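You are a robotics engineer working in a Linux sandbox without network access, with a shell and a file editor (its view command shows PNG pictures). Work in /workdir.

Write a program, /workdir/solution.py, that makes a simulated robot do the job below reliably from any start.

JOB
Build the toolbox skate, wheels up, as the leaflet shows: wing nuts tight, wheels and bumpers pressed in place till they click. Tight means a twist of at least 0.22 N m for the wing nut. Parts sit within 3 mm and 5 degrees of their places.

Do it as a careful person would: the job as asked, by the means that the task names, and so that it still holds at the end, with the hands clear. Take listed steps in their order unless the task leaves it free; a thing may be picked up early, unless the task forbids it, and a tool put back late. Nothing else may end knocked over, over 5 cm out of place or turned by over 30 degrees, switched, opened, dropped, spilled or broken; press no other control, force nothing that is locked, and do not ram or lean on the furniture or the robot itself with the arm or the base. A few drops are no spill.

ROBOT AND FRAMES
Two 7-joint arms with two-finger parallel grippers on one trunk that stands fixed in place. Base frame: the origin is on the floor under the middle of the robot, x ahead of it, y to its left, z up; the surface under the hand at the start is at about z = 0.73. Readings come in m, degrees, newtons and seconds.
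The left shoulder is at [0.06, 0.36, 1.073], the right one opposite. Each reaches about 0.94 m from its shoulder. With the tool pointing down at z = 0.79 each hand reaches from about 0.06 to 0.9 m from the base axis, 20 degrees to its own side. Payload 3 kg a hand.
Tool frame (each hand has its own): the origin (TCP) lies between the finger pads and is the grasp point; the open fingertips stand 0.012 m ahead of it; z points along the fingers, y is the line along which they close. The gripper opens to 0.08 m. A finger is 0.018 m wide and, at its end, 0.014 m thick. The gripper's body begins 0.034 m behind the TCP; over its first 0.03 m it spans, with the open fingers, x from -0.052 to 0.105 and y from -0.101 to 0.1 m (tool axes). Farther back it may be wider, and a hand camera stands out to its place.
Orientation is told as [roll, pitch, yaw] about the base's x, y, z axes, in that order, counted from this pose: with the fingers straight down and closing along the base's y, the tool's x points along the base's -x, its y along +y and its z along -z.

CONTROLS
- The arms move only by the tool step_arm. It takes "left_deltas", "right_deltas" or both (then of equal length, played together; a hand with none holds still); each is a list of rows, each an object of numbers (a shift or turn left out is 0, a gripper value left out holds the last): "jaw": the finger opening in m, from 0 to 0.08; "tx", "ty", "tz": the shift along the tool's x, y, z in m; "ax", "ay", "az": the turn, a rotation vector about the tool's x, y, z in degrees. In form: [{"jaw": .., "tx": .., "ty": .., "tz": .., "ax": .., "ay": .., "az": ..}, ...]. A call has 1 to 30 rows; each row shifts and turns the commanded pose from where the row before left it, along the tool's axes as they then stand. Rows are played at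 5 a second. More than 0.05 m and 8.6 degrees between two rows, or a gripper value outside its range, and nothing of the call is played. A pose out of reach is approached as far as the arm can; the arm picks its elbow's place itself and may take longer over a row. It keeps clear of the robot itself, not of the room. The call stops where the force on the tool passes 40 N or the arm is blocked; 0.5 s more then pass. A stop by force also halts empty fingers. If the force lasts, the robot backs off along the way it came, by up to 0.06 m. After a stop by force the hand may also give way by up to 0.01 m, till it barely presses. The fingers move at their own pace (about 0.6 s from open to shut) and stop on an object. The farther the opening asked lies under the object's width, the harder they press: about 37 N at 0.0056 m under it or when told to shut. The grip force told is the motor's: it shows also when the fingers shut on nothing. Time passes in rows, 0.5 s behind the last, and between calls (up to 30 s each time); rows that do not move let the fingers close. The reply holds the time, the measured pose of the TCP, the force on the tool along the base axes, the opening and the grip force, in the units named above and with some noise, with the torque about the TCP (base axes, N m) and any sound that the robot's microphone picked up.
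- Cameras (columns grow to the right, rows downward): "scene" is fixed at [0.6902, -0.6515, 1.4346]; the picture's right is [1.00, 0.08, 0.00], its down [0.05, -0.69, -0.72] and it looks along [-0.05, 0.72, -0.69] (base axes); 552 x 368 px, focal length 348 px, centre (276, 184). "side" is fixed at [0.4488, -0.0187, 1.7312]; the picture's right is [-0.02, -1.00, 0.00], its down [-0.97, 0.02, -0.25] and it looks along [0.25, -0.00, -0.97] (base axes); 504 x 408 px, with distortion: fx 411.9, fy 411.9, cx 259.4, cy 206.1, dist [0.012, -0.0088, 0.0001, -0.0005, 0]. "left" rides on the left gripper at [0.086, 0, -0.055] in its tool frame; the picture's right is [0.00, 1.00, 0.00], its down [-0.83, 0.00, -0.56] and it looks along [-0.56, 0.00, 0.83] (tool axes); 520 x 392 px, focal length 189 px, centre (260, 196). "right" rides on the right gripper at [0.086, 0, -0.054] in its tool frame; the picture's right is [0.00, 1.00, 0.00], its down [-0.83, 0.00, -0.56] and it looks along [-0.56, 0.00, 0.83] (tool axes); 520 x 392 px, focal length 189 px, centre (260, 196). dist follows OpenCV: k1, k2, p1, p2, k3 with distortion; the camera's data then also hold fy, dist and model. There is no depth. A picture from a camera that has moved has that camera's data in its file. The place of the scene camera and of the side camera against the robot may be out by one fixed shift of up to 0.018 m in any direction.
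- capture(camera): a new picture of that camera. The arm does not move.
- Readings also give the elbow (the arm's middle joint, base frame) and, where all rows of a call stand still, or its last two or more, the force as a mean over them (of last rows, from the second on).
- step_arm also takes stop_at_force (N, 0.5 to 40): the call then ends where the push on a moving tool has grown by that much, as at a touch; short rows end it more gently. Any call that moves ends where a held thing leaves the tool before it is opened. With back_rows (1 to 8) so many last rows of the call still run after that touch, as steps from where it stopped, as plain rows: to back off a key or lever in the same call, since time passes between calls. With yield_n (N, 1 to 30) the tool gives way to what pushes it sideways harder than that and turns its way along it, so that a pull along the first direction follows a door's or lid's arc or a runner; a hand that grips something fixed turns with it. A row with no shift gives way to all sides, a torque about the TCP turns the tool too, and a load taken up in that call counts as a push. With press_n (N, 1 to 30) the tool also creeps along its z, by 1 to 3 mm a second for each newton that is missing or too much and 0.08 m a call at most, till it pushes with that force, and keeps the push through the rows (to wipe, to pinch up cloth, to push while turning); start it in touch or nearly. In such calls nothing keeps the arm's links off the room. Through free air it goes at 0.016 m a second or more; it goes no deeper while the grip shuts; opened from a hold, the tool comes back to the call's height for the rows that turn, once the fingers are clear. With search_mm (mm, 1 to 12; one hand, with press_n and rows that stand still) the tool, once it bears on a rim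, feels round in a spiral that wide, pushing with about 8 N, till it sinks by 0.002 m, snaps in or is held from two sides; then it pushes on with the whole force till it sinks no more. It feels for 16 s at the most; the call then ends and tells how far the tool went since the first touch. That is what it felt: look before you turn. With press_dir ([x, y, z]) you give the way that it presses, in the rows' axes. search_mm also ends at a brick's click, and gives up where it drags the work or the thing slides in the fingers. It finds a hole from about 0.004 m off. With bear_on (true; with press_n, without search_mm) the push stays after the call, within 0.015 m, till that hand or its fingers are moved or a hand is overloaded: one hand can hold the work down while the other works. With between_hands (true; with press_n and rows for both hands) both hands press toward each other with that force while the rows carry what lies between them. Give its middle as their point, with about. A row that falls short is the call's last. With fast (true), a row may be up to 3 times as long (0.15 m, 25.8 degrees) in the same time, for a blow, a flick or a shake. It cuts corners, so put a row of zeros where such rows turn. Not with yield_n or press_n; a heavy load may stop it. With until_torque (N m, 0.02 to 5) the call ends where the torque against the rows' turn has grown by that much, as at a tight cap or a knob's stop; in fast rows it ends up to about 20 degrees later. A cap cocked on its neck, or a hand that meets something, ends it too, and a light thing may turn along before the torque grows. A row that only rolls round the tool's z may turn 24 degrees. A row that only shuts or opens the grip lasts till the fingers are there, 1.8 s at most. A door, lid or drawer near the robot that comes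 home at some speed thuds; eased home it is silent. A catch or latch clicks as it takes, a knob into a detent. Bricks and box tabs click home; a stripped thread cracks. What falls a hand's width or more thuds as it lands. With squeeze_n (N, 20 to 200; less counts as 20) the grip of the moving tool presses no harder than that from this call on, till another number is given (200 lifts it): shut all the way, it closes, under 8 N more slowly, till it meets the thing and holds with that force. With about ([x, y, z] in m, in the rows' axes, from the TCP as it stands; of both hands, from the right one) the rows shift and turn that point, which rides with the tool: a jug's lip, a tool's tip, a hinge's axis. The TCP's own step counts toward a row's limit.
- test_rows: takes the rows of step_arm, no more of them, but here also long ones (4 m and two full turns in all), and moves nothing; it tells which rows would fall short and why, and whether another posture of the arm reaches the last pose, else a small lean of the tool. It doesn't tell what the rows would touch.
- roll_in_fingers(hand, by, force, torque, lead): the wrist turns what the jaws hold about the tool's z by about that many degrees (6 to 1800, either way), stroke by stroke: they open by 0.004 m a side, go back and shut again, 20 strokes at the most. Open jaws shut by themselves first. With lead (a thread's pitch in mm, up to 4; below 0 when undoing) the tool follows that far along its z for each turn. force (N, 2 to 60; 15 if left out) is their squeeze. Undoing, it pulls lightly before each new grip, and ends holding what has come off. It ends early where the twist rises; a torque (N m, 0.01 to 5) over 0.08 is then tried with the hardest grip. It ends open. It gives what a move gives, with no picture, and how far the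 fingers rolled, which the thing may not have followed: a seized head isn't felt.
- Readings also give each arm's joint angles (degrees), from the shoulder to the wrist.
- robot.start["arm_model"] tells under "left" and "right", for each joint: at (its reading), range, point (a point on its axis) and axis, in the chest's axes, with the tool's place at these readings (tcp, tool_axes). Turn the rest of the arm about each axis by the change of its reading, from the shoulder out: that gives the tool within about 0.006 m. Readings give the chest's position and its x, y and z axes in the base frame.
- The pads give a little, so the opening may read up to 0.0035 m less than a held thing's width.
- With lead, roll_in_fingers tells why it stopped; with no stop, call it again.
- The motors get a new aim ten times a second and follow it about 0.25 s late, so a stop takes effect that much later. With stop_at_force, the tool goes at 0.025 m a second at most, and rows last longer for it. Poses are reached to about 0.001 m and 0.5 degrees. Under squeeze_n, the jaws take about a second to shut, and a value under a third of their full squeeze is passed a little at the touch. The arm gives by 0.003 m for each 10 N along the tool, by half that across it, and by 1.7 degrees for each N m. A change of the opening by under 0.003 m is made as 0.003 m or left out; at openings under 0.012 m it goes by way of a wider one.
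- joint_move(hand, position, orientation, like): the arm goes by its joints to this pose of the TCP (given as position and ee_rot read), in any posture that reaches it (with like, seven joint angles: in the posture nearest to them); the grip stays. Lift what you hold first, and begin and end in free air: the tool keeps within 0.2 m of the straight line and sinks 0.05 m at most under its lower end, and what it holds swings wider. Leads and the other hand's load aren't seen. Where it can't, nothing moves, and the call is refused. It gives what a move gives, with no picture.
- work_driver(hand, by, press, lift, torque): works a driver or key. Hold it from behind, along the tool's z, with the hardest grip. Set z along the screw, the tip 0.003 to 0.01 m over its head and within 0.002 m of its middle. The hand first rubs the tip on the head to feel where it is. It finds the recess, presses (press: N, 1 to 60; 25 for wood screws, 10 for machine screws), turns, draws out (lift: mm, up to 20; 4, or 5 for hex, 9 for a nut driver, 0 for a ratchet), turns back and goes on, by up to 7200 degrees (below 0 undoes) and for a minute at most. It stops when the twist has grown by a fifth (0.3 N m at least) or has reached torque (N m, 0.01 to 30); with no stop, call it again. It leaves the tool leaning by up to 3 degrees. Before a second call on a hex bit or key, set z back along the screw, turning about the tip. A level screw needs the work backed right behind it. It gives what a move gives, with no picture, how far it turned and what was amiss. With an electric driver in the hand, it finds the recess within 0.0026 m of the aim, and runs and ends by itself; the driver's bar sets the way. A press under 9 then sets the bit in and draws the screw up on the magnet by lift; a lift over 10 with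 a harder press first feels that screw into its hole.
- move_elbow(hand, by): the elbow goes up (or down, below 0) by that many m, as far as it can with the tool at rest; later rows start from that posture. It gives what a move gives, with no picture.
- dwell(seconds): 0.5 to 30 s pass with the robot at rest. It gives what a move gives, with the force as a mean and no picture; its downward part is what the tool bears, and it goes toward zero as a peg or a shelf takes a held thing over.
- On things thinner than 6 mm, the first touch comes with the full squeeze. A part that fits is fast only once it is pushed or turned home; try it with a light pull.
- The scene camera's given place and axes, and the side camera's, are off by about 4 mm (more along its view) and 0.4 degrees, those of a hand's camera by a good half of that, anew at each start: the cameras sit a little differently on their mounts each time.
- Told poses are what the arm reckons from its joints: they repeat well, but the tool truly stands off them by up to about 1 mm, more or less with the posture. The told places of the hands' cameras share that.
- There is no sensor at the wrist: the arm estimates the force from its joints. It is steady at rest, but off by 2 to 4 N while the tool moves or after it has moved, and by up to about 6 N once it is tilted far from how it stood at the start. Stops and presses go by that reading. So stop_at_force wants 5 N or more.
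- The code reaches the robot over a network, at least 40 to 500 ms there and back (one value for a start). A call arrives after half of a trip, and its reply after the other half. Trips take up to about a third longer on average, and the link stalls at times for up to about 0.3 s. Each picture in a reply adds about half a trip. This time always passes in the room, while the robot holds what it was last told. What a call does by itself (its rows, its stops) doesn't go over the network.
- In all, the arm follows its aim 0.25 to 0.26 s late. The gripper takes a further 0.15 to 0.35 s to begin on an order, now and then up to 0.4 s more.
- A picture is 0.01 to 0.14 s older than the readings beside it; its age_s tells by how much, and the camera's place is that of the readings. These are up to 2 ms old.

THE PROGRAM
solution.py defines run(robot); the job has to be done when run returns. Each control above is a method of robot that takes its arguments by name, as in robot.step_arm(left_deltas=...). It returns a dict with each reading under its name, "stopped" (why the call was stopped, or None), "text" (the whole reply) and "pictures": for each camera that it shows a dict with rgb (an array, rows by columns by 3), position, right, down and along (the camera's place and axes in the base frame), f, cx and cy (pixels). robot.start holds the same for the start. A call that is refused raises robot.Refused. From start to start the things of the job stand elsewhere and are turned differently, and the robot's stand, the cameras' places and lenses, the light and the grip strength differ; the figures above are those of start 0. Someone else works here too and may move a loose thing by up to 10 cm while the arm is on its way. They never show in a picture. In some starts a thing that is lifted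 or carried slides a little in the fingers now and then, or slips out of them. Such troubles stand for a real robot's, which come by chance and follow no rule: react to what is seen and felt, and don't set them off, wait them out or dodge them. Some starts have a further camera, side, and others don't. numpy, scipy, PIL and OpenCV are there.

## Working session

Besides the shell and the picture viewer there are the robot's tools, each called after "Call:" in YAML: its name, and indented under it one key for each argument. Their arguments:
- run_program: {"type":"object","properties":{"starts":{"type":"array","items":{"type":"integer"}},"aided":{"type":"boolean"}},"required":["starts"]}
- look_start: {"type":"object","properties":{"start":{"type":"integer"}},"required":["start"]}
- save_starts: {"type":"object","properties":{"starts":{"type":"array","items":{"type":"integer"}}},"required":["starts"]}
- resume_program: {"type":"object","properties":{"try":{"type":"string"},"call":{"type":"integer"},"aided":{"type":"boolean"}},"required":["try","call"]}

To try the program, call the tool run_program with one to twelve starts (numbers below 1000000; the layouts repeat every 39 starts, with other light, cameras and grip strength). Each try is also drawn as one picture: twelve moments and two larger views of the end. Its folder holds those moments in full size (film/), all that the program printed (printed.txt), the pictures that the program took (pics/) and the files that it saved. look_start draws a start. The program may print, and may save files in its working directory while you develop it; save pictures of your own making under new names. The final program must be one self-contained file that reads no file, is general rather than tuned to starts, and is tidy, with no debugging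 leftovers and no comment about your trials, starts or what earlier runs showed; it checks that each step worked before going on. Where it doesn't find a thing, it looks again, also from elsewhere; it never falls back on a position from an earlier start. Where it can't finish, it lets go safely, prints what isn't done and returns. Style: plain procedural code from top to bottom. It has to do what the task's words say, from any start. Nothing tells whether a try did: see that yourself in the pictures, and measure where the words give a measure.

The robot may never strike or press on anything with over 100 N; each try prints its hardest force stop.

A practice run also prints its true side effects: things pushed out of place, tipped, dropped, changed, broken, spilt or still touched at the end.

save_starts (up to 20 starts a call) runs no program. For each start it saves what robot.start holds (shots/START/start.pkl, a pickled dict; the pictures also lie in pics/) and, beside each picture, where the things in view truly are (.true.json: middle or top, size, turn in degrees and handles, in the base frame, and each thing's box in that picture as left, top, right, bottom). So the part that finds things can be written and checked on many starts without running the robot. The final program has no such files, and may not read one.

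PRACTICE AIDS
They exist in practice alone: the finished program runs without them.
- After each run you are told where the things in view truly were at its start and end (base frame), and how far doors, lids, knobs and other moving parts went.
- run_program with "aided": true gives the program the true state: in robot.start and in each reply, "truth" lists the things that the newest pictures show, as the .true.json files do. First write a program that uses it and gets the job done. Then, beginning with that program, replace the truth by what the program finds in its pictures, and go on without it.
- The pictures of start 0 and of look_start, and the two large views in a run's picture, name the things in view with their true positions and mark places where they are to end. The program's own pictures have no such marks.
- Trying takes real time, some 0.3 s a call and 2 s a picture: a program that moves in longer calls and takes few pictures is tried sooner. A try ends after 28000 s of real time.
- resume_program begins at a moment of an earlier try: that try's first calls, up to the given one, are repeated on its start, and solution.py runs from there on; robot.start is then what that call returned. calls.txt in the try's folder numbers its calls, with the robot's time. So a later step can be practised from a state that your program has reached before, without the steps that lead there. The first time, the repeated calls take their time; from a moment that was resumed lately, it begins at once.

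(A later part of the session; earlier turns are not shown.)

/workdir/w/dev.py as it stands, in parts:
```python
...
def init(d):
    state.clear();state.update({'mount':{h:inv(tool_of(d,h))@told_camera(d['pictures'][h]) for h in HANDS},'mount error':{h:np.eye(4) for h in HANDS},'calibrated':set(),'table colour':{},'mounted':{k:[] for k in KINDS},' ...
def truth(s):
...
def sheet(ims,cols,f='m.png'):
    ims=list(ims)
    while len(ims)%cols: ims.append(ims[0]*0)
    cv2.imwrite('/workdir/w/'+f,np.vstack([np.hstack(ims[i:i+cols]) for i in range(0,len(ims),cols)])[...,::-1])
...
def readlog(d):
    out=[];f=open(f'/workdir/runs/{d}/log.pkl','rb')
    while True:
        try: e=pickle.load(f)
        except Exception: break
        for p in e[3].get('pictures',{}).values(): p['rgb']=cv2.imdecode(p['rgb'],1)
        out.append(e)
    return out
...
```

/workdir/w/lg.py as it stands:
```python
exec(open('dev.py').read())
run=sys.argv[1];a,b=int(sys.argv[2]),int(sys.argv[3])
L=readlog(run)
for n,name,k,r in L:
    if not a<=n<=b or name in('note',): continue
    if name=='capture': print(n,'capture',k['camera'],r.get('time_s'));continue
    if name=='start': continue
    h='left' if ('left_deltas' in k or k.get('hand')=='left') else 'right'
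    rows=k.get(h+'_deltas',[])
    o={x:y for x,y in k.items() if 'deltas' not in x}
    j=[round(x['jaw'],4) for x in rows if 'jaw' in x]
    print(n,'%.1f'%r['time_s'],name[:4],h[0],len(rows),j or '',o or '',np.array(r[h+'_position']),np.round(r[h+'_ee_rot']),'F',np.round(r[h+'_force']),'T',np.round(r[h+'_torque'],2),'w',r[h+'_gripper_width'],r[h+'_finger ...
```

Call:
run_program:
  starts: [2,3,5,62,63,74,56,66]

```text
start 2: the program ran to its end; ended at 1455 s after 498 calls; force stops 1, the hardest at 40 N; side effects: none; picture: runs/014_start2/film.png
truly, at the start (base frame, m): wheel fork middle [0.92, 0.296, 0.751], turned 143.0 degrees; wheel fork middle [0.46, 0.327, 0.751], turned 65.0 degrees; wheel fork middle [0.781, 0.194, 0.751], turned 84.0 degrees; wheel fork middle [0.792, 0.352, 0.751], turned 29.0 degrees; wing nut middle [0.611, -0.297, 0.739], turned 164.0 degrees; wing nut middle [0.583, -0.385, 0.739], turned -9.0 degrees; wing nut middle [0.864, -0.33, 0.739], turned -30.0 degrees; wing nut middle [0.665, -0.254, 0.739], turned 71.0 degrees; skate wheel middle [0.758, -0.014, 0.749], turned 173.0 degrees; skate wheel middle [0.67, 0.251, 0.75], turned -113.0 degrees; skate wheel middle [0.79, -0.201, 0.75], turned -115.0 degrees; skate wheel middle [0.716, -0.393, 0.75], turned -162.0 degrees; corner bumper middle [0.491, -0.082, 0.737], turned -169.0 degrees; corner bumper middle [0.791, -0.408, 0.737], turned -13.0 degrees; corner bumper middle [0.761, -0.318, 0.737], turned 112.0 degrees; corner bumper middle [0.887, -0.245, 0.737], turned 99.0 degrees
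truly, at the end (base frame, m): wheel fork middle [0.685, -0.099, 0.759], turned 179.0 degrees; wheel fork middle [0.605, 0.076, 0.759], turned -1.0 degrees; wheel fork middle [0.687, 0.075, 0.759], turned -1.0 degrees; wheel fork middle [0.603, -0.098, 0.759], turned 180.0 degrees; wing nut middle [0.604, -0.066, 0.751], turned -66.0 degrees; wing nut middle [0.687, 0.043, 0.751], turned 125.0 degrees; wing nut middle [0.605, 0.044, 0.751], turned -72.0 degrees; wing nut middle [0.686, -0.067, 0.751], turned -15.0 degrees; skate wheel middle [0.688, 0.101, 0.773], turned 179.0 degrees; skate wheel middle [0.603, -0.124, 0.773], turned 180.0 degrees; skate wheel middle [0.685, -0.125, 0.773], turned 180.0 degrees; skate wheel middle [0.606, 0.102, 0.773], turned 180.0 degrees; corner bumper middle [0.71, 0.146, 0.745], turned -98.0 degrees; corner bumper middle [0.581, -0.169, 0.745], turned -134.0 degrees; corner bumper middle [0.584, 0.147, 0.745], turned 168.0 degrees; corner bumper middle [0.707, -0.17, 0.745], turned -172.0 degrees
Trying again: stopped in row 5 (left hand): the held thing left the tool; the commanded pose is now the measured one.
Trying again: the jaws missed the fork.
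Trying again: the fork is not where it was seen.
Trying again: the bumper is not where it was seen.
{'fork': 4, 'wing nut': 4, 'wheel': 4, 'bumper': 4} failures 6

start 3: the program ran to its end; ended at 592 s after 249 calls; force stops 0; side effects: none; picture: runs/014_start3/film.png
truly, at the start (base frame, m): wheel fork middle [0.492, 0.036, 0.751], turned -91.0 degrees; wheel fork middle [0.581, 0.242, 0.751], turned 39.0 degrees; wheel fork middle [0.947, 0.308, 0.751], turned 167.0 degrees; wheel fork middle [0.681, 0.289, 0.751], turned 143.0 degrees; wing nut middle [0.839, -0.184, 0.739], turned 137.0 degrees; wing nut middle [0.506, -0.104, 0.739], turned -49.0 degrees; wing nut middle [0.843, -0.38, 0.739], turned -176.0 degrees; wing nut middle [0.722, -0.217, 0.739], turned 156.0 degrees; skate wheel middle [0.805, 0.25, 0.75], turned 2.0 degrees; skate wheel middle [0.857, 0.155, 0.749], turned 79.0 degrees; skate wheel middle [0.855, -0.007, 0.756], turned -1.0 degrees; skate wheel middle [0.621, -0.265, 0.75], turned -19.0 degrees; corner bumper middle [0.545, -0.042, 0.737], turned 36.0 degrees; corner bumper middle [0.776, -0.404, 0.737], turned 90.0 degrees; corner bumper middle [0.794, -0.265, 0.737], turned 18.0 degrees; corner bumper middle [0.552, -0.255, 0.737], turned -169.0 degrees
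truly, at the end (base frame, m): wheel fork middle [0.736, 0.078, 0.759], turned 0.0 degrees; wheel fork middle [0.654, -0.097, 0.759], turned -180.0 degrees; wheel fork middle [0.996, 0.305, 0.751], turned 125.0 degrees; wheel fork middle [0.654, 0.078, 0.759], turned 0.0 degrees; wing nut middle [0.839, -0.184, 0.739], turned 137.0 degrees; wing nut middle [0.506, -0.104, 0.739], turned -49.0 degrees; wing nut middle [0.843, -0.38, 0.739], turned -176.0 degrees; wing nut middle [0.722, -0.217, 0.739], turned 156.0 degrees; skate wheel middle [0.805, 0.25, 0.75], turned 2.0 degrees; skate wheel middle [0.857, 0.155, 0.749], turned 79.0 degrees; skate wheel middle [0.855, -0.007, 0.756], turned -1.0 degrees; skate wheel middle [0.621, -0.265, 0.75], turned -19.0 degrees; corner bumper middle [0.545, -0.042, 0.737], turned 36.0 degrees; corner bumper middle [0.776, -0.404, 0.737], turned 90.0 degrees; corner bumper middle [0.794, -0.265, 0.737], turned 18.0 degrees; corner bumper middle [0.552, -0.255, 0.737], turned -169.0 degrees
Trying again: the jaws missed the fork.
Not done: 1 of the 4 forks are not mounted.
Not done: 4 of the 4 wing nuts are not mounted.
Not done: 4 of the 4 wheels are not mounted.
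Not done: 4 of the 4 bumpers are not mounted.
{'fork': 3, 'wing nut': 0, 'wheel': 0, 'bumper': 0} failures 8

start 5: the program ran to its end; ended at 1192 s after 411 calls; force stops 0; side effects: none; picture: runs/014_start5/film.png
truly, at the start (base frame, m): wheel fork middle [0.387, 0.131, 0.751], turned -94.0 degrees; wheel fork middle [0.477, 0.342, 0.751], turned -114.0 degrees; wheel fork middle [0.619, 0.349, 0.751], turned 7.0 degrees; wheel fork middle [0.833, 0.423, 0.751], turned -38.0 degrees; wing nut middle [0.62, -0.335, 0.739], turned 173.0 degrees; wing nut middle [0.765, -0.141, 0.739], turned -146.0 degrees; wing nut middle [0.752, -0.354, 0.739], turned 162.0 degrees; wing nut middle [0.712, -0.236, 0.739], turned 80.0 degrees; skate wheel middle [0.734, 0.149, 0.76], turned -89.0 degrees; skate wheel middle [0.734, 0.079, 0.76], turned -89.0 degrees; skate wheel middle [0.735, -0.075, 0.756], turned 123.0 degrees; skate wheel middle [0.747, 0.27, 0.75], turned -47.0 degrees; corner bumper middle [0.387, -0.215, 0.737], turned -1.0 degrees; corner bumper middle [0.555, -0.246, 0.737], turned -134.0 degrees; corner bumper middle [0.846, -0.267, 0.737], turned 22.0 degrees; corner bumper middle [0.621, -0.222, 0.737], turned -152.0 degrees
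truly, at the end (base frame, m): wheel fork middle [0.554, 0.127, 0.759], turned 0.0 degrees; wheel fork middle [0.553, -0.047, 0.759], turned 180.0 degrees; wheel fork middle [0.635, 0.126, 0.759], turned 0.0 degrees; wheel fork middle [0.635, -0.048, 0.759], turned 179.0 degrees; wing nut middle [0.553, 0.094, 0.751], turned -36.0 degrees; wing nut middle [0.553, -0.016, 0.751], turned -28.0 degrees; wing nut middle [0.635, 0.094, 0.751], turned -60.0 degrees; wing nut middle [0.635, -0.016, 0.751], turned 97.0 degrees; skate wheel middle [0.636, 0.152, 0.773], turned 0.0 degrees; skate wheel middle [0.634, -0.074, 0.773], turned -1.0 degrees; skate wheel middle [0.554, 0.153, 0.773], turned -1.0 degrees; skate wheel middle [0.553, -0.073, 0.773], turned 180.0 degrees; corner bumper middle [0.658, 0.196, 0.745], turned 179.0 degrees; corner bumper middle [0.53, -0.119, 0.745], turned -75.0 degrees; corner bumper middle [0.532, 0.197, 0.745], turned -41.0 degrees; corner bumper middle [0.656, -0.12, 0.745], turned 119.0 degrees
Trying again: the fork is not where it was seen.
{'fork': 4, 'wing nut': 4, 'wheel': 4, 'bumper': 4} failures 1

start 62: the program ran to its end; ended at 1301 s after 477 calls; force stops 1, the hardest at 43 N; side effects: none; picture: runs/014_start62/film.png
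truly, at the start (base frame, m): wheel fork middle [0.75, 0.369, 0.751], turned -86.0 degrees; wheel fork middle [0.68, 0.521, 0.751], turned -96.0 degrees; wheel fork middle [0.917, 0.439, 0.751], turned -129.0 degrees; wheel fork middle [0.793, 0.525, 0.751], turned 100.0 degrees; wing nut middle [0.74, -0.241, 0.739], turned 29.0 degrees; wing nut middle [0.501, -0.171, 0.739], turned 2.0 degrees; wing nut middle [0.656, -0.065, 0.739], turned 178.0 degrees; wing nut middle [0.857, -0.257, 0.739], turned 119.0 degrees; skate wheel middle [0.553, 0.236, 0.75], turned 120.0 degrees; skate wheel middle [0.807, 0.195, 0.749], turned 176.0 degrees; skate wheel middle [0.846, 0.31, 0.75], turned 40.0 degrees; skate wheel middle [0.84, -0.048, 0.75], turned 92.0 degrees; corner bumper middle [0.576, 0.038, 0.737], turned -106.0 degrees; corner bumper middle [0.531, -0.059, 0.737], turned 99.0 degrees; corner bumper middle [0.673, -0.204, 0.737], turned -60.0 degrees; corner bumper middle [0.9, -0.197, 0.737], turned -78.0 degrees
truly, at the end (base frame, m): wheel fork middle [0.733, 0.227, 0.759], turned 0.0 degrees; wheel fork middle [0.735, 0.053, 0.759], turned -180.0 degrees; wheel fork middle [0.652, 0.053, 0.759], turned -180.0 degrees; wheel fork middle [0.651, 0.227, 0.759], turned 1.0 degrees; wing nut middle [0.651, 0.194, 0.751], turned 176.0 degrees; wing nut middle [0.734, 0.085, 0.751], turned -24.0 degrees; wing nut middle [0.733, 0.195, 0.751], turned 176.0 degrees; wing nut middle [0.652, 0.084, 0.751], turned -80.0 degrees; skate wheel middle [0.651, 0.253, 0.773], turned 0.0 degrees; skate wheel middle [0.735, 0.027, 0.773], turned 0.0 degrees; skate wheel middle [0.732, 0.253, 0.773], turned 0.0 degrees; skate wheel middle [0.653, 0.027, 0.773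], turned 0.0 degrees; corner bumper middle [0.755, 0.298, 0.746], turned 17.0 degrees; corner bumper middle [0.628, 0.297, 0.745], turned -26.0 degrees; corner bumper middle [0.631, -0.019, 0.745], turned -75.0 degrees; corner bumper middle [0.757, -0.018, 0.745], turned -28.0 degrees
Trying again: the bumper is not where it was seen.
Trying again: stopped in row 16 (left hand): the held thing left the tool; the commanded pose is now the measured one.
{'fork': 4, 'wing nut': 4, 'wheel': 4, 'bumper': 4} failures 2

start 63: the program ran to its end; ended at 1212 s after 400 calls; force stops 0; side effects: none; picture: runs/014_start63/film.png
truly, at the start (base frame, m): wheel fork middle [0.578, 0.316, 0.751], turned 64.0 degrees; wheel fork middle [0.509, 0.227, 0.751], turned -67.0 degrees; wheel fork middle [0.768, 0.205, 0.751], turned 40.0 degrees; wheel fork middle [0.39, -0.031, 0.751], turned -140.0 degrees; wing nut middle [0.707, -0.244, 0.739], turned -47.0 degrees; wing nut middle [0.522, -0.33, 0.739], turned 74.0 degrees; wing nut middle [0.919, -0.29, 0.739], turned -123.0 degrees; wing nut middle [0.41, -0.277, 0.739], turned 0.0 degrees; skate wheel middle [0.732, 0.049, 0.76], turned -86.0 degrees; skate wheel middle [0.737, -0.021, 0.76], turned -86.0 degrees; skate wheel middle [0.742, -0.091, 0.76], turned -86.0 degrees; skate wheel middle [0.424, -0.142, 0.75], turned -155.0 degrees; corner bumper middle [0.636, -0.311, 0.737], turned 150.0 degrees; corner bumper middle [0.467, -0.325, 0.737], turned -82.0 degrees; corner bumper middle [0.775, -0.294, 0.737], turned 26.0 degrees; corner bumper middle [0.696, -0.409, 0.737], turned 172.0 degrees
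truly, at the end (base frame, m): wheel fork middle [0.634, -0.146, 0.759], turned -179.0 degrees; wheel fork middle [0.55, 0.027, 0.759], turned 1.0 degrees; wheel fork middle [0.631, 0.028, 0.759], turned 0.0 degrees; wheel fork middle [0.551, -0.147, 0.759], turned -179.0 degrees; wing nut middle [0.633, -0.114, 0.751], turned 100.0 degrees; wing nut middle [0.55, -0.005, 0.751], turned -45.0 degrees; wing nut middle [0.632, -0.004, 0.751], turned 144.0 degrees; wing nut middle [0.551, -0.115, 0.751], turned 155.0 degrees; skate wheel middle [0.549, 0.053, 0.773], turned -179.0 degrees; skate wheel middle [0.631, 0.054, 0.773], turned 2.0 degrees; skate wheel middle [0.634, -0.172, 0.773], turned 1.0 degrees; skate wheel middle [0.552, -0.173, 0.773], turned -179.0 degrees; corner bumper middle [0.656, -0.217, 0.745], turned 16.0 degrees; corner bumper middle [0.53, -0.218, 0.745], turned -5.0 degrees; corner bumper middle [0.527, 0.098, 0.745], turned -155.0 degrees; corner bumper middle [0.653, 0.099, 0.745], turned -129.0 degrees
Trying again: stopped in row 7 (left hand): the held thing left the tool; the commanded pose is now the measured one.
Trying again: stopped in row 8 (right hand): the held thing left the tool; the commanded pose is now the measured one.
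{'fork': 4, 'wing nut': 4, 'wheel': 4, 'bumper': 4} failures 2

start 74: the program ran to its end; ended at 1329 s after 466 calls; force stops 0; side effects: none; picture: runs/014_start74/film.png
truly, at the start (base frame, m): wheel fork middle [0.46, 0.246, 0.751], turned -149.0 degrees; wheel fork middle [0.503, 0.384, 0.751], turned 54.0 degrees; wheel fork middle [0.864, 0.348, 0.751], turned 31.0 degrees; wheel fork middle [0.71, 0.35, 0.751], turned -48.0 degrees; wing nut middle [0.672, -0.165, 0.739], turned 40.0 degrees; wing nut middle [0.672, -0.349, 0.739], turned 53.0 degrees; wing nut middle [0.911, -0.207, 0.739], turned -52.0 degrees; wing nut middle [0.401, 0.022, 0.739], turned -5.0 degrees; skate wheel middle [0.656, 0.442, 0.75], turned -62.0 degrees; skate wheel middle [0.742, 0.232, 0.75], turned -94.0 degrees; skate wheel middle [0.872, -0.287, 0.75], turned -56.0 degrees; skate wheel middle [0.516, -0.252, 0.75], turned -133.0 degrees; corner bumper middle [0.484, -0.169, 0.737], turned 0.0 degrees; corner bumper middle [0.741, -0.301, 0.737], turned 56.0 degrees; corner bumper middle [0.593, -0.223, 0.737], turned 157.0 degrees; corner bumper middle [0.47, -0.363, 0.737], turned 83.0 degrees
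truly, at the end (base frame, m): wheel fork middle [0.638, -0.046, 0.759], turned -179.0 degrees; wheel fork middle [0.554, 0.126, 0.759], turned 0.0 degrees; wheel fork middle [0.556, -0.047, 0.759], turned -180.0 degrees; wheel fork middle [0.636, 0.127, 0.759], turned 0.0 degrees; wing nut middle [0.554, 0.095, 0.751], turned -54.0 degrees; wing nut middle [0.637, -0.014, 0.751], turned -3.0 degrees; wing nut middle [0.636, 0.096, 0.751], turned 87.0 degrees; wing nut middle [0.555, -0.015, 0.751], turned 84.0 degrees; skate wheel middle [0.556, -0.073, 0.773], turned -180.0 degrees; skate wheel middle [0.636, 0.153, 0.773], turned 1.0 degrees; skate wheel middle [0.554, 0.152, 0.773], turned 0.0 degrees; skate wheel middle [0.638, -0.072, 0.773], turned 0.0 degrees; corner bumper middle [0.657, 0.199, 0.745], turned 91.0 degrees; corner bumper middle [0.66, -0.117, 0.745], turned -32.0 degrees; corner bumper middle [0.534, -0.118, 0.745], turned -44.0 degrees; corner bumper middle [0.531, 0.198, 0.745], turned -147.0 degrees
Trying again: the arm fell short.
Trying again: the bumper has slid too far in the fingers.
{'fork': 4, 'wing nut': 4, 'wheel': 4, 'bumper': 4} failures 2

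start 56: the program ran to its end; ended at 1100 s after 433 calls; force stops 0; side effects: none; picture: runs/014_start56/film.png
truly, at the start (base frame, m): wheel fork middle [0.582, 0.5, 0.751], turned 107.0 degrees; wheel fork middle [0.412, 0.129, 0.751], turned 8.0 degrees; wheel fork middle [0.707, 0.324, 0.751], turned 166.0 degrees; wheel fork middle [0.845, 0.402, 0.751], turned -98.0 degrees; wing nut middle [0.622, -0.152, 0.739], turned -13.0 degrees; wing nut middle [0.703, -0.157, 0.739], turned 93.0 degrees; wing nut middle [0.498, 0.043, 0.739], turned 90.0 degrees; wing nut middle [0.453, -0.302, 0.739], turned -59.0 degrees; skate wheel middle [0.464, 0.365, 0.75], turned -105.0 degrees; skate wheel middle [0.76, 0.117, 0.76], turned -91.0 degrees; skate wheel middle [0.837, -0.261, 0.75], turned -94.0 degrees; skate wheel middle [0.779, -0.079, 0.749], turned -94.0 degrees; corner bumper middle [0.471, -0.026, 0.737], turned -175.0 degrees; corner bumper middle [0.365, -0.042, 0.737], turned 162.0 degrees; corner bumper middle [0.743, -0.247, 0.737], turned -56.0 degrees; corner bumper middle [0.56, -0.153, 0.737], turned 159.0 degrees
truly, at the end (base frame, m): wheel fork middle [0.631, 0.177, 0.759], turned 0.0 degrees; wheel fork middle [0.549, 0.176, 0.759], turned 0.0 degrees; wheel fork middle [0.549, 0.003, 0.759], turned -180.0 degrees; wheel fork middle [0.632, 0.003, 0.759], turned 180.0 degrees; wing nut middle [0.632, 0.035, 0.751], turned -2.0 degrees; wing nut middle [0.55, 0.035, 0.751], turned 99.0 degrees; wing nut middle [0.549, 0.145, 0.751], turned 143.0 degrees; wing nut middle [0.631, 0.145, 0.751], turned -27.0 degrees; skate wheel middle [0.632, -0.023, 0.773], turned -180.0 degrees; skate wheel middle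 [0.631, 0.203, 0.773], turned 179.0 degrees; skate wheel middle [0.549, 0.202, 0.773], turned 0.0 degrees; skate wheel middle [0.549, -0.023, 0.773], turned 0.0 degrees; corner bumper middle [0.528, -0.068, 0.745], turned 125.0 degrees; corner bumper middle [0.654, -0.068, 0.745], turned 133.0 degrees; corner bumper middle [0.527, 0.248, 0.745], turned 2.0 degrees; corner bumper middle [0.653, 0.248, 0.745], turned -81.0 degrees
Trying again: the wing nut did not get tight.
{'fork': 4, 'wing nut': 4, 'wheel': 4, 'bumper': 4} failures 1

start 66: the program ran to its end; ended at 1635 s after 545 calls; force stops 3, the hardest at 86 N; side effects: none; picture: runs/014_start66/film.png
truly, at the start (base frame, m): wheel fork middle [0.461, 0.066, 0.751], turned -92.0 degrees; wheel fork middle [0.507, 0.214, 0.751], turned 45.0 degrees; wheel fork middle [0.725, 0.181, 0.751], turned 13.0 degrees; wheel fork middle [0.599, 0.289, 0.751], turned 172.0 degrees; wing nut middle [0.75, -0.299, 0.739], turned 172.0 degrees; wing nut middle [0.462, -0.42, 0.739], turned -72.0 degrees; wing nut middle [0.405, -0.237, 0.739], turned 29.0 degrees; wing nut middle [0.499, -0.265, 0.739], turned 165.0 degrees; skate wheel middle [0.865, 0.314, 0.75], turned 124.0 degrees; skate wheel middle [0.651, -0.323, 0.75], turned 29.0 degrees; skate wheel middle [0.496, -0.192, 0.75], turned 57.0 degrees; skate wheel middle [0.802, 0.086, 0.749], turned 91.0 degrees; corner bumper middle [0.791, -0.376, 0.737], turned -42.0 degrees; corner bumper middle [0.927, -0.357, 0.737], turned 20.0 degrees; corner bumper middle [0.62, -0.393, 0.737], turned 111.0 degrees; corner bumper middle [0.882, -0.433, 0.737], turned -145.0 degrees
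truly, at the end (base frame, m): wheel fork middle [0.684, -0.146, 0.759], turned 180.0 degrees; wheel fork middle [0.603, 0.027, 0.759], turned 0.0 degrees; wheel fork middle [0.686, 0.028, 0.759], turned 0.0 degrees; wheel fork middle [0.603, -0.146, 0.759], turned 179.0 degrees; wing nut middle [0.685, -0.115, 0.751], turned -62.0 degrees; wing nut middle [0.686, -0.005, 0.751], turned -15.0 degrees; wing nut middle [0.603, -0.114, 0.751], turned 166.0 degrees; wing nut middle [0.604, -0.004, 0.751], turned 172.0 degrees; skate wheel middle [0.602, -0.172, 0.773], turned 179.0 degrees; skate wheel middle [0.686, 0.054, 0.773], turned 179.0 degrees; skate wheel middle [0.604, 0.053, 0.773], turned 180.0 degrees; skate wheel middle [0.684, -0.172, 0.773], turned 179.0 degrees; corner bumper middle [0.581, -0.217, 0.745], turned -75.0 degrees; corner bumper middle [0.582, 0.099, 0.745], turned 165.0 degrees; corner bumper middle [0.708, 0.098, 0.746], turned -132.0 degrees; corner bumper middle [0.707, -0.218, 0.746], turned 27.0 degrees
Trying again: stopped in row 10 (left hand): the held thing left the tool; the commanded pose is now the measured one.
Trying again: the wing nut did not get tight.
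Trying again: stopped in row 11 (left hand): the held thing left the tool; the commanded pose is now the measured one.
Trying again: stopped in row 21 (left hand): the held thing left the tool; the commanded pose is now the measured one.
Trying again: the bumper has slid too far in the fingers.
{'fork': 4, 'wing nut': 4, 'wheel': 4, 'bumper': 4} failures 5
```

```bash
cd /workdir; for s in 3; do cat runs/014_start$s/notes.txt | cut -c1-150 | head -40; done; cd w; python3 lg.py 014_start3 19 32 | cut -c1-250
```

```text
1 4s unwind [-13.6 -6.9 -26.3 140.3 -4.0 46.2 -26.8]
2 6s unwound [-34.7 -6.3 -5.0 140.6 -1.1 45.4 -28.9]
18 38s elbow 32.84 [-28.1 34.6 62.4 115.3 -38.5 53.7 -130.3]
19 40s elbow 9.76 [3.4 19.4 27.1 117.4 -12.2 45.7 -147.2] [-0.1 -0.9 0.2]
20 40s PLAN fork left None 42 5.77 [0.949 0.310 0.752]
22 70s refind fork 0.72 [-1.8 -0.5 0.0] 0.32
24 75s grip fork 0.00 30.60 [0.3 -0.3 0.6]
25 77s FAILED the jaws missed the fork
30 88s spot fork [1.000 0.310 0.738] 0.74
30 88s PLAN fork left 2 13 0.94 [0.681 0.290 0.752]
32 93s refind fork 0.69 [0.5 -0.3 0.1] 0.20
34 98s grip fork 36.10 39.90 [0.6 0.5 -0.9]
36 104s in hand fork 0.79 [-0.3 0.3 0.2 -0.1 -1.2 -0.1] 0.86 [-1.6 0.4 1.6 -0.0 -0.6 -0.1]
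36 104s deck [0.8 0.6] [0.3 0.7 0.4]
40 110s fork over 0.65
42 113s deck [0.8 0.8] [0.3 0.2 0.4]
42 113s seat fork 0.62 [-0.3 -1.0 0.0]
42 113s PLAN fork left 0 13 1.22 [0.492 0.036 0.752]
44 118s refind fork 0.80 [0.2 0.8 0.1] 0.29
46 123s grip fork 36.10 39.60 [-0.3 0.2 0.3]
48 129s in hand fork 0.82 [-0.6 0.4 0.1 -0.0 -0.2 0.0] 0.86 [-1.5 0.5 0.7 -0.1 -0.1 -0.0]
48 129s deck [0.8 0.5] [-0.3 -0.3 0.3]
51 134s fork over 0.44
53 136s deck [0.8 0.7] [-0.4 -0.0 0.6]
53 136s seat fork 0.69 [-0.3 -0.6 0.0]
53 136s PLAN fork left 3 18 3.60 [0.581 0.243 0.752]
55 140s refind fork 0.74 [0.2 -0.5 0.0] 0.62
58 146s grip fork 36.10 40.40 [-0.6 0.2 -0.1]
60 153s in hand fork 0.59 [1.4 0.3 0.1 0.0 -0.0 0.1] 0.73 [0.9 0.6 1.4 0.0 -0.8 0.2]
60 153s deck [0.9 0.3] [-0.3 -0.2 0.6]
62 157s fork over 1.16
64 160s deck [0.9 0.4] [-0.3 -0.1 0.3]
64 160s seat fork 0.69 [0.5 0.8 0.0]
64 160s LOOK
78 189s elbow -27.35 [-23.4 34.2 47.7 111.0 -33.2 49.2 -18.2]
79 191s elbow -5.07 [10.2 24.4 11.0 112.5 -6.4 43.4 -35.2] [0.7 0.3 -0.1]
82 195s spot fork [0.320 -0.168 0.738] 0.39
82 195s spot fork [0.330 0.177 0.738] 0.30
82 195s spot fork [0.313 -0.210 0.738] 0.29
82 195s spot fork [0.333 0.220 0.738] 0.26
19 39.9 move l 0  {'hand': 'left', 'by': 0.3} [0.5748 0.0683 0.9302] [  0.   0. 175.] F [-1. -1. -1.] T [ 0.07 -0.05  0.02] w 0.08 0.1 J   
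20 capture left None
21 69.5 step l 12 [0.0462]  [0.9239 0.2889 0.8088] [ -1.  33. 172.] F [1. 0. 1.] T [0.   0.23 0.06] w 0.046 0.0 J   
22 capture left None
23 72.6 step l 10  {'stop_at_force': 10} [0.9233 0.2866 0.7609] [ -1.  33. 173.] F [ 0.  1. -0.] T [-0.15  0.1  -0.13] w 0.046 0.1 J   
24 74.6 step l 1 [0.0]  [0.9234 0.2872 0.7605] [ -1.  34. 173.] F [-1. -1. -1.] T [ 0.05 -0.07  0.11] w 0.0 30.6 J   
25 77.0 step l 6 [0.0462]  [0.9233 0.2865 0.8057] [ -1.  34. 173.] F [ 0. -1. -1.] T [0.12 0.   0.  ] w 0.0462 0.0 J   
26 79.0 step l 6 [0.08]  [0.9067 0.3117 0.8796] [   6.   13. -159.] F [-0.  2. -0.] T [-0.23  0.02 -0.04] w 0.08 0.2 J   
27 capture left None
28 86.2 step l 30 [0.08]  [0.9068 0.3118 0.88  ] [-13.  -6.  64.] F [-1. -0.  1.] T [ 0.12 -0.01 -0.07] w 0.08 0.1 J   
29 88.1 step l 6   [0.9068 0.3123 0.8789] [-13.   3. 100.] F [ 0. -1. -1.] T [ 0.1  -0.02  0.01] w 0.08 0.1 J   
30 capture left None
31 93.4 step l 8 [0.048]  [0.6651 0.2703 0.8043] [-0. -0. 53.] F [-1. -1. -1.] T [ 0.13 -0.01 -0.08] w 0.0481 0.0 J   
32 capture left None
```

```bash
cd /workdir/w; cat > fs.py <<'E'
exec(open('dev.py').read())
for d in sys.argv[1:]:
    for n,name,k,r in readlog(d):
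        s=r.get('stopped')
        if s and not any(w in s for w in('as much as was asked','torque grew','it sank')): print(d,n,name,{x:y for x,y in k.items() if 'deltas' not in x},s[:200])
        if r.get('heard') and r['heard']!='snap': print(d,n,'HEARD',r['heard'])
E
python3 fs.py 014_start{2,3,5,62,63,74,56,66}
```

```text
014_start2 23 step_arm {} stopped in row 5 (left hand): the held thing left the tool; the commanded pose is now the measured one
014_start2 222 step_arm {'stop_at_force': 6} stopped in row 6 (right hand): the force on the tool passed its limit at 40 N (the readings are from after the stop); the commanded pose is now the measured one
014_start62 430 step_arm {'stop_at_force': 36} stopped in row 14 (left hand): the force on the tool passed its limit at 43 N (the readings are from after the stop); the commanded pose is now the measured one
014_start62 446 step_arm {} stopped in row 16 (left hand): the held thing left the tool; the commanded pose is now the measured one
014_start63 25 step_arm {} stopped in row 7 (left hand): the held thing left the tool; the commanded pose is now the measured one
014_start63 88 step_arm {} stopped in row 8 (right hand): the held thing left the tool; the commanded pose is now the measured one
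014_start63 88 HEARD thud
014_start66 68 step_arm {} stopped in row 10 (left hand): the held thing left the tool; the commanded pose is now the measured one
014_start66 299 step_arm {} stopped in row 11 (left hand): the held thing left the tool; the commanded pose is now the measured one
014_start66 383 step_arm {} stopped in row 21 (left hand): the held thing left the tool; the commanded pose is now the measured one
014_start66 479 step_arm {'stop_at_force': 36} stopped in row 9 (right hand): the force on the tool passed its limit at 86 N (the readings are from after the stop); the commanded pose is now the measured one
014_start66 529 step_arm {'stop_at_force': 36} stopped in row 13 (left hand): the force on the tool passed its limit at 44 N (the readings are from after the stop); the commanded pose is now the measured one
014_start66 541 step_arm {'stop_at_force': 36} stopped in row 13 (left hand): the force on the tool passed its limit at 42 N (the readings are from after the stop); the commanded pose is now the measured one
```

```bash
cd /workdir; for s in 2 62; do cat runs/014_start$s/notes.txt | grep -v "stroke\|elbow\|unw\|deck" | cut -c1-150 | head -36; done; cd w;  python3 lg.py 014_start2 19 45 | cut -c1-200
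```

```text
18 34s PLAN fork left None 42 3.14 [0.922 0.295 0.752]
20 68s refind fork 0.68 [-1.2 -0.1 0.3] 0.11
22 73s grip fork 30.00 34.70 [2.1 1.5 5.5]
23 75s FAILED stopped in row 5 (left hand): the held thing left the tool; the comman
28 83s spot fork [0.900 0.275 0.738] 0.74
28 83s PLAN fork left None 43 3.97 [0.920 0.293 0.752]
31 104s refind fork 0.81 [0.1 0.5 -0.0] 0.59
33 109s grip fork 0.00 27.90 [-0.0 0.4 -0.1]
34 111s FAILED the jaws missed the fork
39 123s spot fork [0.940 0.230 0.738] 0.76
39 123s PLAN fork left 0 13 0.91 [0.782 0.194 0.752]
41 138s refind fork 0.76 [-0.3 -0.1 0.0] 0.14
43 143s grip fork 36.00 36.20 [-0.5 -0.2 -0.1]
45 147s in hand fork 0.89 [1.0 0.1 -0.1 0.0 -0.7 0.1] 0.89 [1.1 0.0 -0.2 0.0 -0.8 0.2]
48 152s fork over 0.09
50 154s seat fork 0.74 [0.1 -0.7 0.0]
50 154s PLAN fork left 2 16 2.28 [0.461 0.327 0.751]
52 165s refind fork 0.75 [0.5 -0.7 0.0] 0.45
54 170s grip fork 36.10 36.30 [-0.3 -0.3 0.7]
56 175s in hand fork 0.86 [0.2 0.1 -0.0 -0.1 -0.6 0.2] 0.86 [0.2 0.1 0.0 -0.1 -0.6 0.3]
58 179s fork over 0.24
60 181s seat fork 0.77 [-0.5 -0.0 0.0]
60 181s PLAN fork left 3 18 6.23 [0.793 0.351 0.752]
62 192s refind fork 0.76 [-0.9 -0.6 -0.0] 0.11
64 197s grip fork 36.00 35.30 [0.1 -0.6 0.3]
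67 207s in hand fork 0.85 [-0.4 0.1 0.2 -0.0 0.0 -0.1] 0.85 [-0.5 0.1 0.4 -0.0 0.1 -0.1]
69 211s fork over 0.70
71 213s seat fork 0.81 [-0.1 0.3 0.0]
71 213s LOOK
89 263s spot fork [0.935 0.280 0.738] 0.55
97 286s tumbled 0.63 0.16 [938.1 256.3 753.5] 98.43
97 286s PLAN fork left None 44 15.87 [0.939 0.260 0.752]
99 297s refind fork 0.28 [0.6 0.8 -0.0] 0.59
99 297s FAILED the fork is not where it was seen
105 309s spot fork [0.928 0.232 0.738] 0.84
105 309s LOOK
18 34s PLAN fork left None 42 7.28 [0.918 0.441 0.752]
20 64s refind fork 0.77 [-0.8 -0.8 0.5] 0.43
22 69s grip fork 36.00 26.80 [-0.0 0.7 1.0]
28 94s set down fork False 1.32
33 103s spot fork [0.448 0.135 0.738] 0.76
33 103s PLAN fork left 0 13 -1.01 [0.750 0.370 0.751]
35 110s refind fork 0.78 [-1.3 -0.1 0.1] 0.36
37 116s grip fork 36.00 27.20 [0.4 -0.3 0.4]
39 120s in hand fork 0.88 [-0.1 0.1 -0.2 0.0 -1.1 -0.0] 0.89 [-0.5 0.2 0.2 0.0 -1.0 -0.0]
42 125s fork over 0.09
44 127s seat fork 0.71 [-0.4 -0.1 0.0]
44 127s PLAN fork left 2 13 0.90 [0.793 0.526 0.752]
46 132s refind fork 0.66 [0.2 -0.8 0.1] 0.11
48 138s grip fork 36.00 26.40 [0.8 -0.2 0.7]
50 142s in hand fork 0.86 [-1.1 0.0 -0.1 -0.0 -0.4 0.0] 0.86 [-1.3 0.0 0.1 -0.0 -0.3 0.0]
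54 147s fork over 10.83
55 154s search [-0.0 -1.0 10.9] stopped in row 1 (left hand): it sank and bears again, or is held from 
56 171s search [-2.0 0.1 9.8] None 
59 173s in hand fork 0.35 [1.0 0.1 -0.1 0.0 -0.1 -0.0] 0.89 [0.6 0.1 -9.2 -0.0 -1.4 -0.0]
61 175s in hand fork 0.86 [0.1 0.0 -0.0 0.0 0.0 -0.0] 0.87 [0.2 0.0 -0.1 0.0 -0.0 -0.0]
65 181s fork over 1.03
67 183s seat fork 0.74 [-0.5 0.2 0.0]
67 183s PLAN fork left 1 0 1.15 [0.680 0.522 0.752]
69 188s refind fork 0.81 [0.4 -0.6 0.1] 0.10
71 192s grip fork 36.00 26.90 [-0.1 0.4 -0.0]
73 199s in hand fork 0.92 [-0.6 0.1 1.1 -0.0 -0.3 0.1] 0.91 [-0.7 0.1 1.3 -0.0 -0.1 0.1]
75 204s fork over 0.88
77 206s seat fork 0.77 [0.2 -0.2 0.0]
77 206s PLAN fork right 3 13 1.21 [0.478 0.139 0.752]
82 220s refind fork 0.81 [0.7 -1.0 -0.0] 0.11
84 225s grip fork 36.00 27.20 [-0.1 -0.3 -0.0]
87 230s in hand fork 0.88 [0.1 -0.6 0.1 0.0 -0.1 -0.0] 0.88 [-0.0 -0.6 0.2 0.0 -0.0 -0.1]
89 234s fork over 0.50
91 236s seat fork 0.76 [-0.5 0.2 0.0]
91 236s PLAN wing nut right None 17 6.11 [0.856 -0.258 0.739]
93 241s refind wing nut 0.81 [0.5 0.5 0.0] 0.23
19 68.2 step l 22 [0.0458]  [0.8902 0.2843 0.8084] [  0. -25. -33.] F [-2.  2.  0.] T [-0.07 -0.01  0.12] w 0.0461 0.1 J   
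20 capture left None
21 71.3 step l 11  {'stop_at_force': 10} [0.8904 0.2859 0.7602] [  1. -26. -33.] F [0. 0. 1.] T [-0.06  0.13  0.11] w 0.0461 0.1 J   
22 73.1 step l 1 [0.0]  [0.8917 0.2872 0.7657] [  0. -26. -33.] F [-1.  2.  7.] T [-0.38  0.08  0.21] w 0.03 34.7 J   
23 74.9 step l 29   [0.8575 0.2751 0.8013] [  4. -22. -44.] F [ 2.  0. -0.] T [-0.23  0.24  0.03] w 0.0 25.7 J  stopped in row 5 (left hand): the held thing left the tool; the commanded pose is now th
24 77.4 step l 6 [0.0458]  [0.8553 0.2725 0.8464] [  4. -22. -44.] F [ 0.  1. -1.] T [-0.12  0.14 -0.01] w 0.0456 0.0 J   
25 79.2 step l 5 [0.08]  [0.8416 0.2677 0.8795] [ -0.   0. -40.] F [ 0.  2. -1.] T [-0.38  0.01  0.04] w 0.0797 0.1 J   
26 capture left None
27 83.1 step l 15 [0.08]  [0.8414 0.2672 0.8798] [   0.    0. -140.] F [-1.  1.  1.] T [-0.23 -0.13  0.03] w 0.0797 0.1 J   
28 capture left None
29 102.1 step l 30 [0.0471]  [0.8783 0.2844 0.8237] [-24.  18.  76.] F [-2.  1.  2.] T [-0.14  0.1   0.24] w 0.0466 0.2 J   
30 104.3 step l 8   [0.8867 0.2887 0.8102] [ -0.  36. 131.] F [-1.  2. -0.] T [-0.25  0.13  0.16] w 0.0466 0.0 J   
31 capture left None
32 107.6 step l 12  {'stop_at_force': 10} [0.888  0.2898 0.7589] [ -1.  37. 131.] F [0. 0. 1.] T [0.06 0.1  0.18] w 0.0466 0.1 J   
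33 109.2 step l 1 [0.0]  [0.8879 0.2894 0.7591] [ -0.  36. 131.] F [ 0.  1. -0.] T [-0.1   0.1   0.02] w 0.0 27.9 J   
34 111.2 step l 5 [0.0471]  [0.8877 0.2888 0.8045] [ -0.  36. 131.] F [-1.  1. -0.] T [-0.1  -0.03  0.14] w 0.0475 0.0 J   
35 113.8 step l 9 [0.08]  [0.8793 0.2964 0.8803] [-14.  -2.  80.] F [-1.  0. -0.] T [-0.23 -0.09  0.07] w 0.0795 0.0 J   
36 capture left None
37 120.8 step l 30 [0.08]  [0.8797 0.2968 0.8798] [  10.   10. -142.] F [ 0.  1. -1.] T [-0.17 -0.01  0.1 ] w 0.0795 0.1 J   
38 122.6 step l 6   [0.8795 0.297  0.8797] [  1.  14. 180.] F [-0.  1.  0.] T [-0.22 -0.02  0.01] w 0.0795 0.0 J   
39 capture left None
40 137.9 step l 25 [0.048]  [0.7563 0.195  0.8048] [-0.  0. -6.] F [-0.  2. -0.] T [-0.21 -0.06  0.01] w 0.0475 0.1 J   
41 capture left None
42 141.2 step l 12  {'stop_at_force': 10} [0.7554 0.1958 0.7537] [ 0.  0. -6.] F [0. 1. 1.] T [-0.23 -0.01 -0.01] w 0.0475 0.0 J   
43 142.9 step l 1 [0.0]  [0.7553 0.1958 0.7539] [ 0.  0. -6.] F [-0.  1.  1.] T [-0.19 -0.09  0.01] w 0.036 36.2 J   
44 146.7 step l 15   [0.6863 0.1019 0.7875] [  0.  -0. -90.] F [ 0.  1. -1.] T [-0.03 -0.07  0.06] w 0.036 36.0 J   
45 capture left None
```

```bash
cd /workdir/w; cat > pic.py <<'E'
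exec(open('dev.py').read())
ims=[]
for a in sys.argv[1:]:
    d,ns=a.split(':');L=readlog(d)
    for n in ns.split(','):
        e=[e for e in L if e[0]==int(n) and e[1]=='capture'][0];im=e[3]['pictures'][e[2]['camera']]['rgb'].copy();cv2.putText(im,d[4:]+':'+n,(5,18),0,.55,(255,0,0),2);ims.append(im)
sheet(ims,min(3,len(ims)))
E
python3 pic.py 014_start3:22,27,30 014_start2:20
```

```text
(no output)
```

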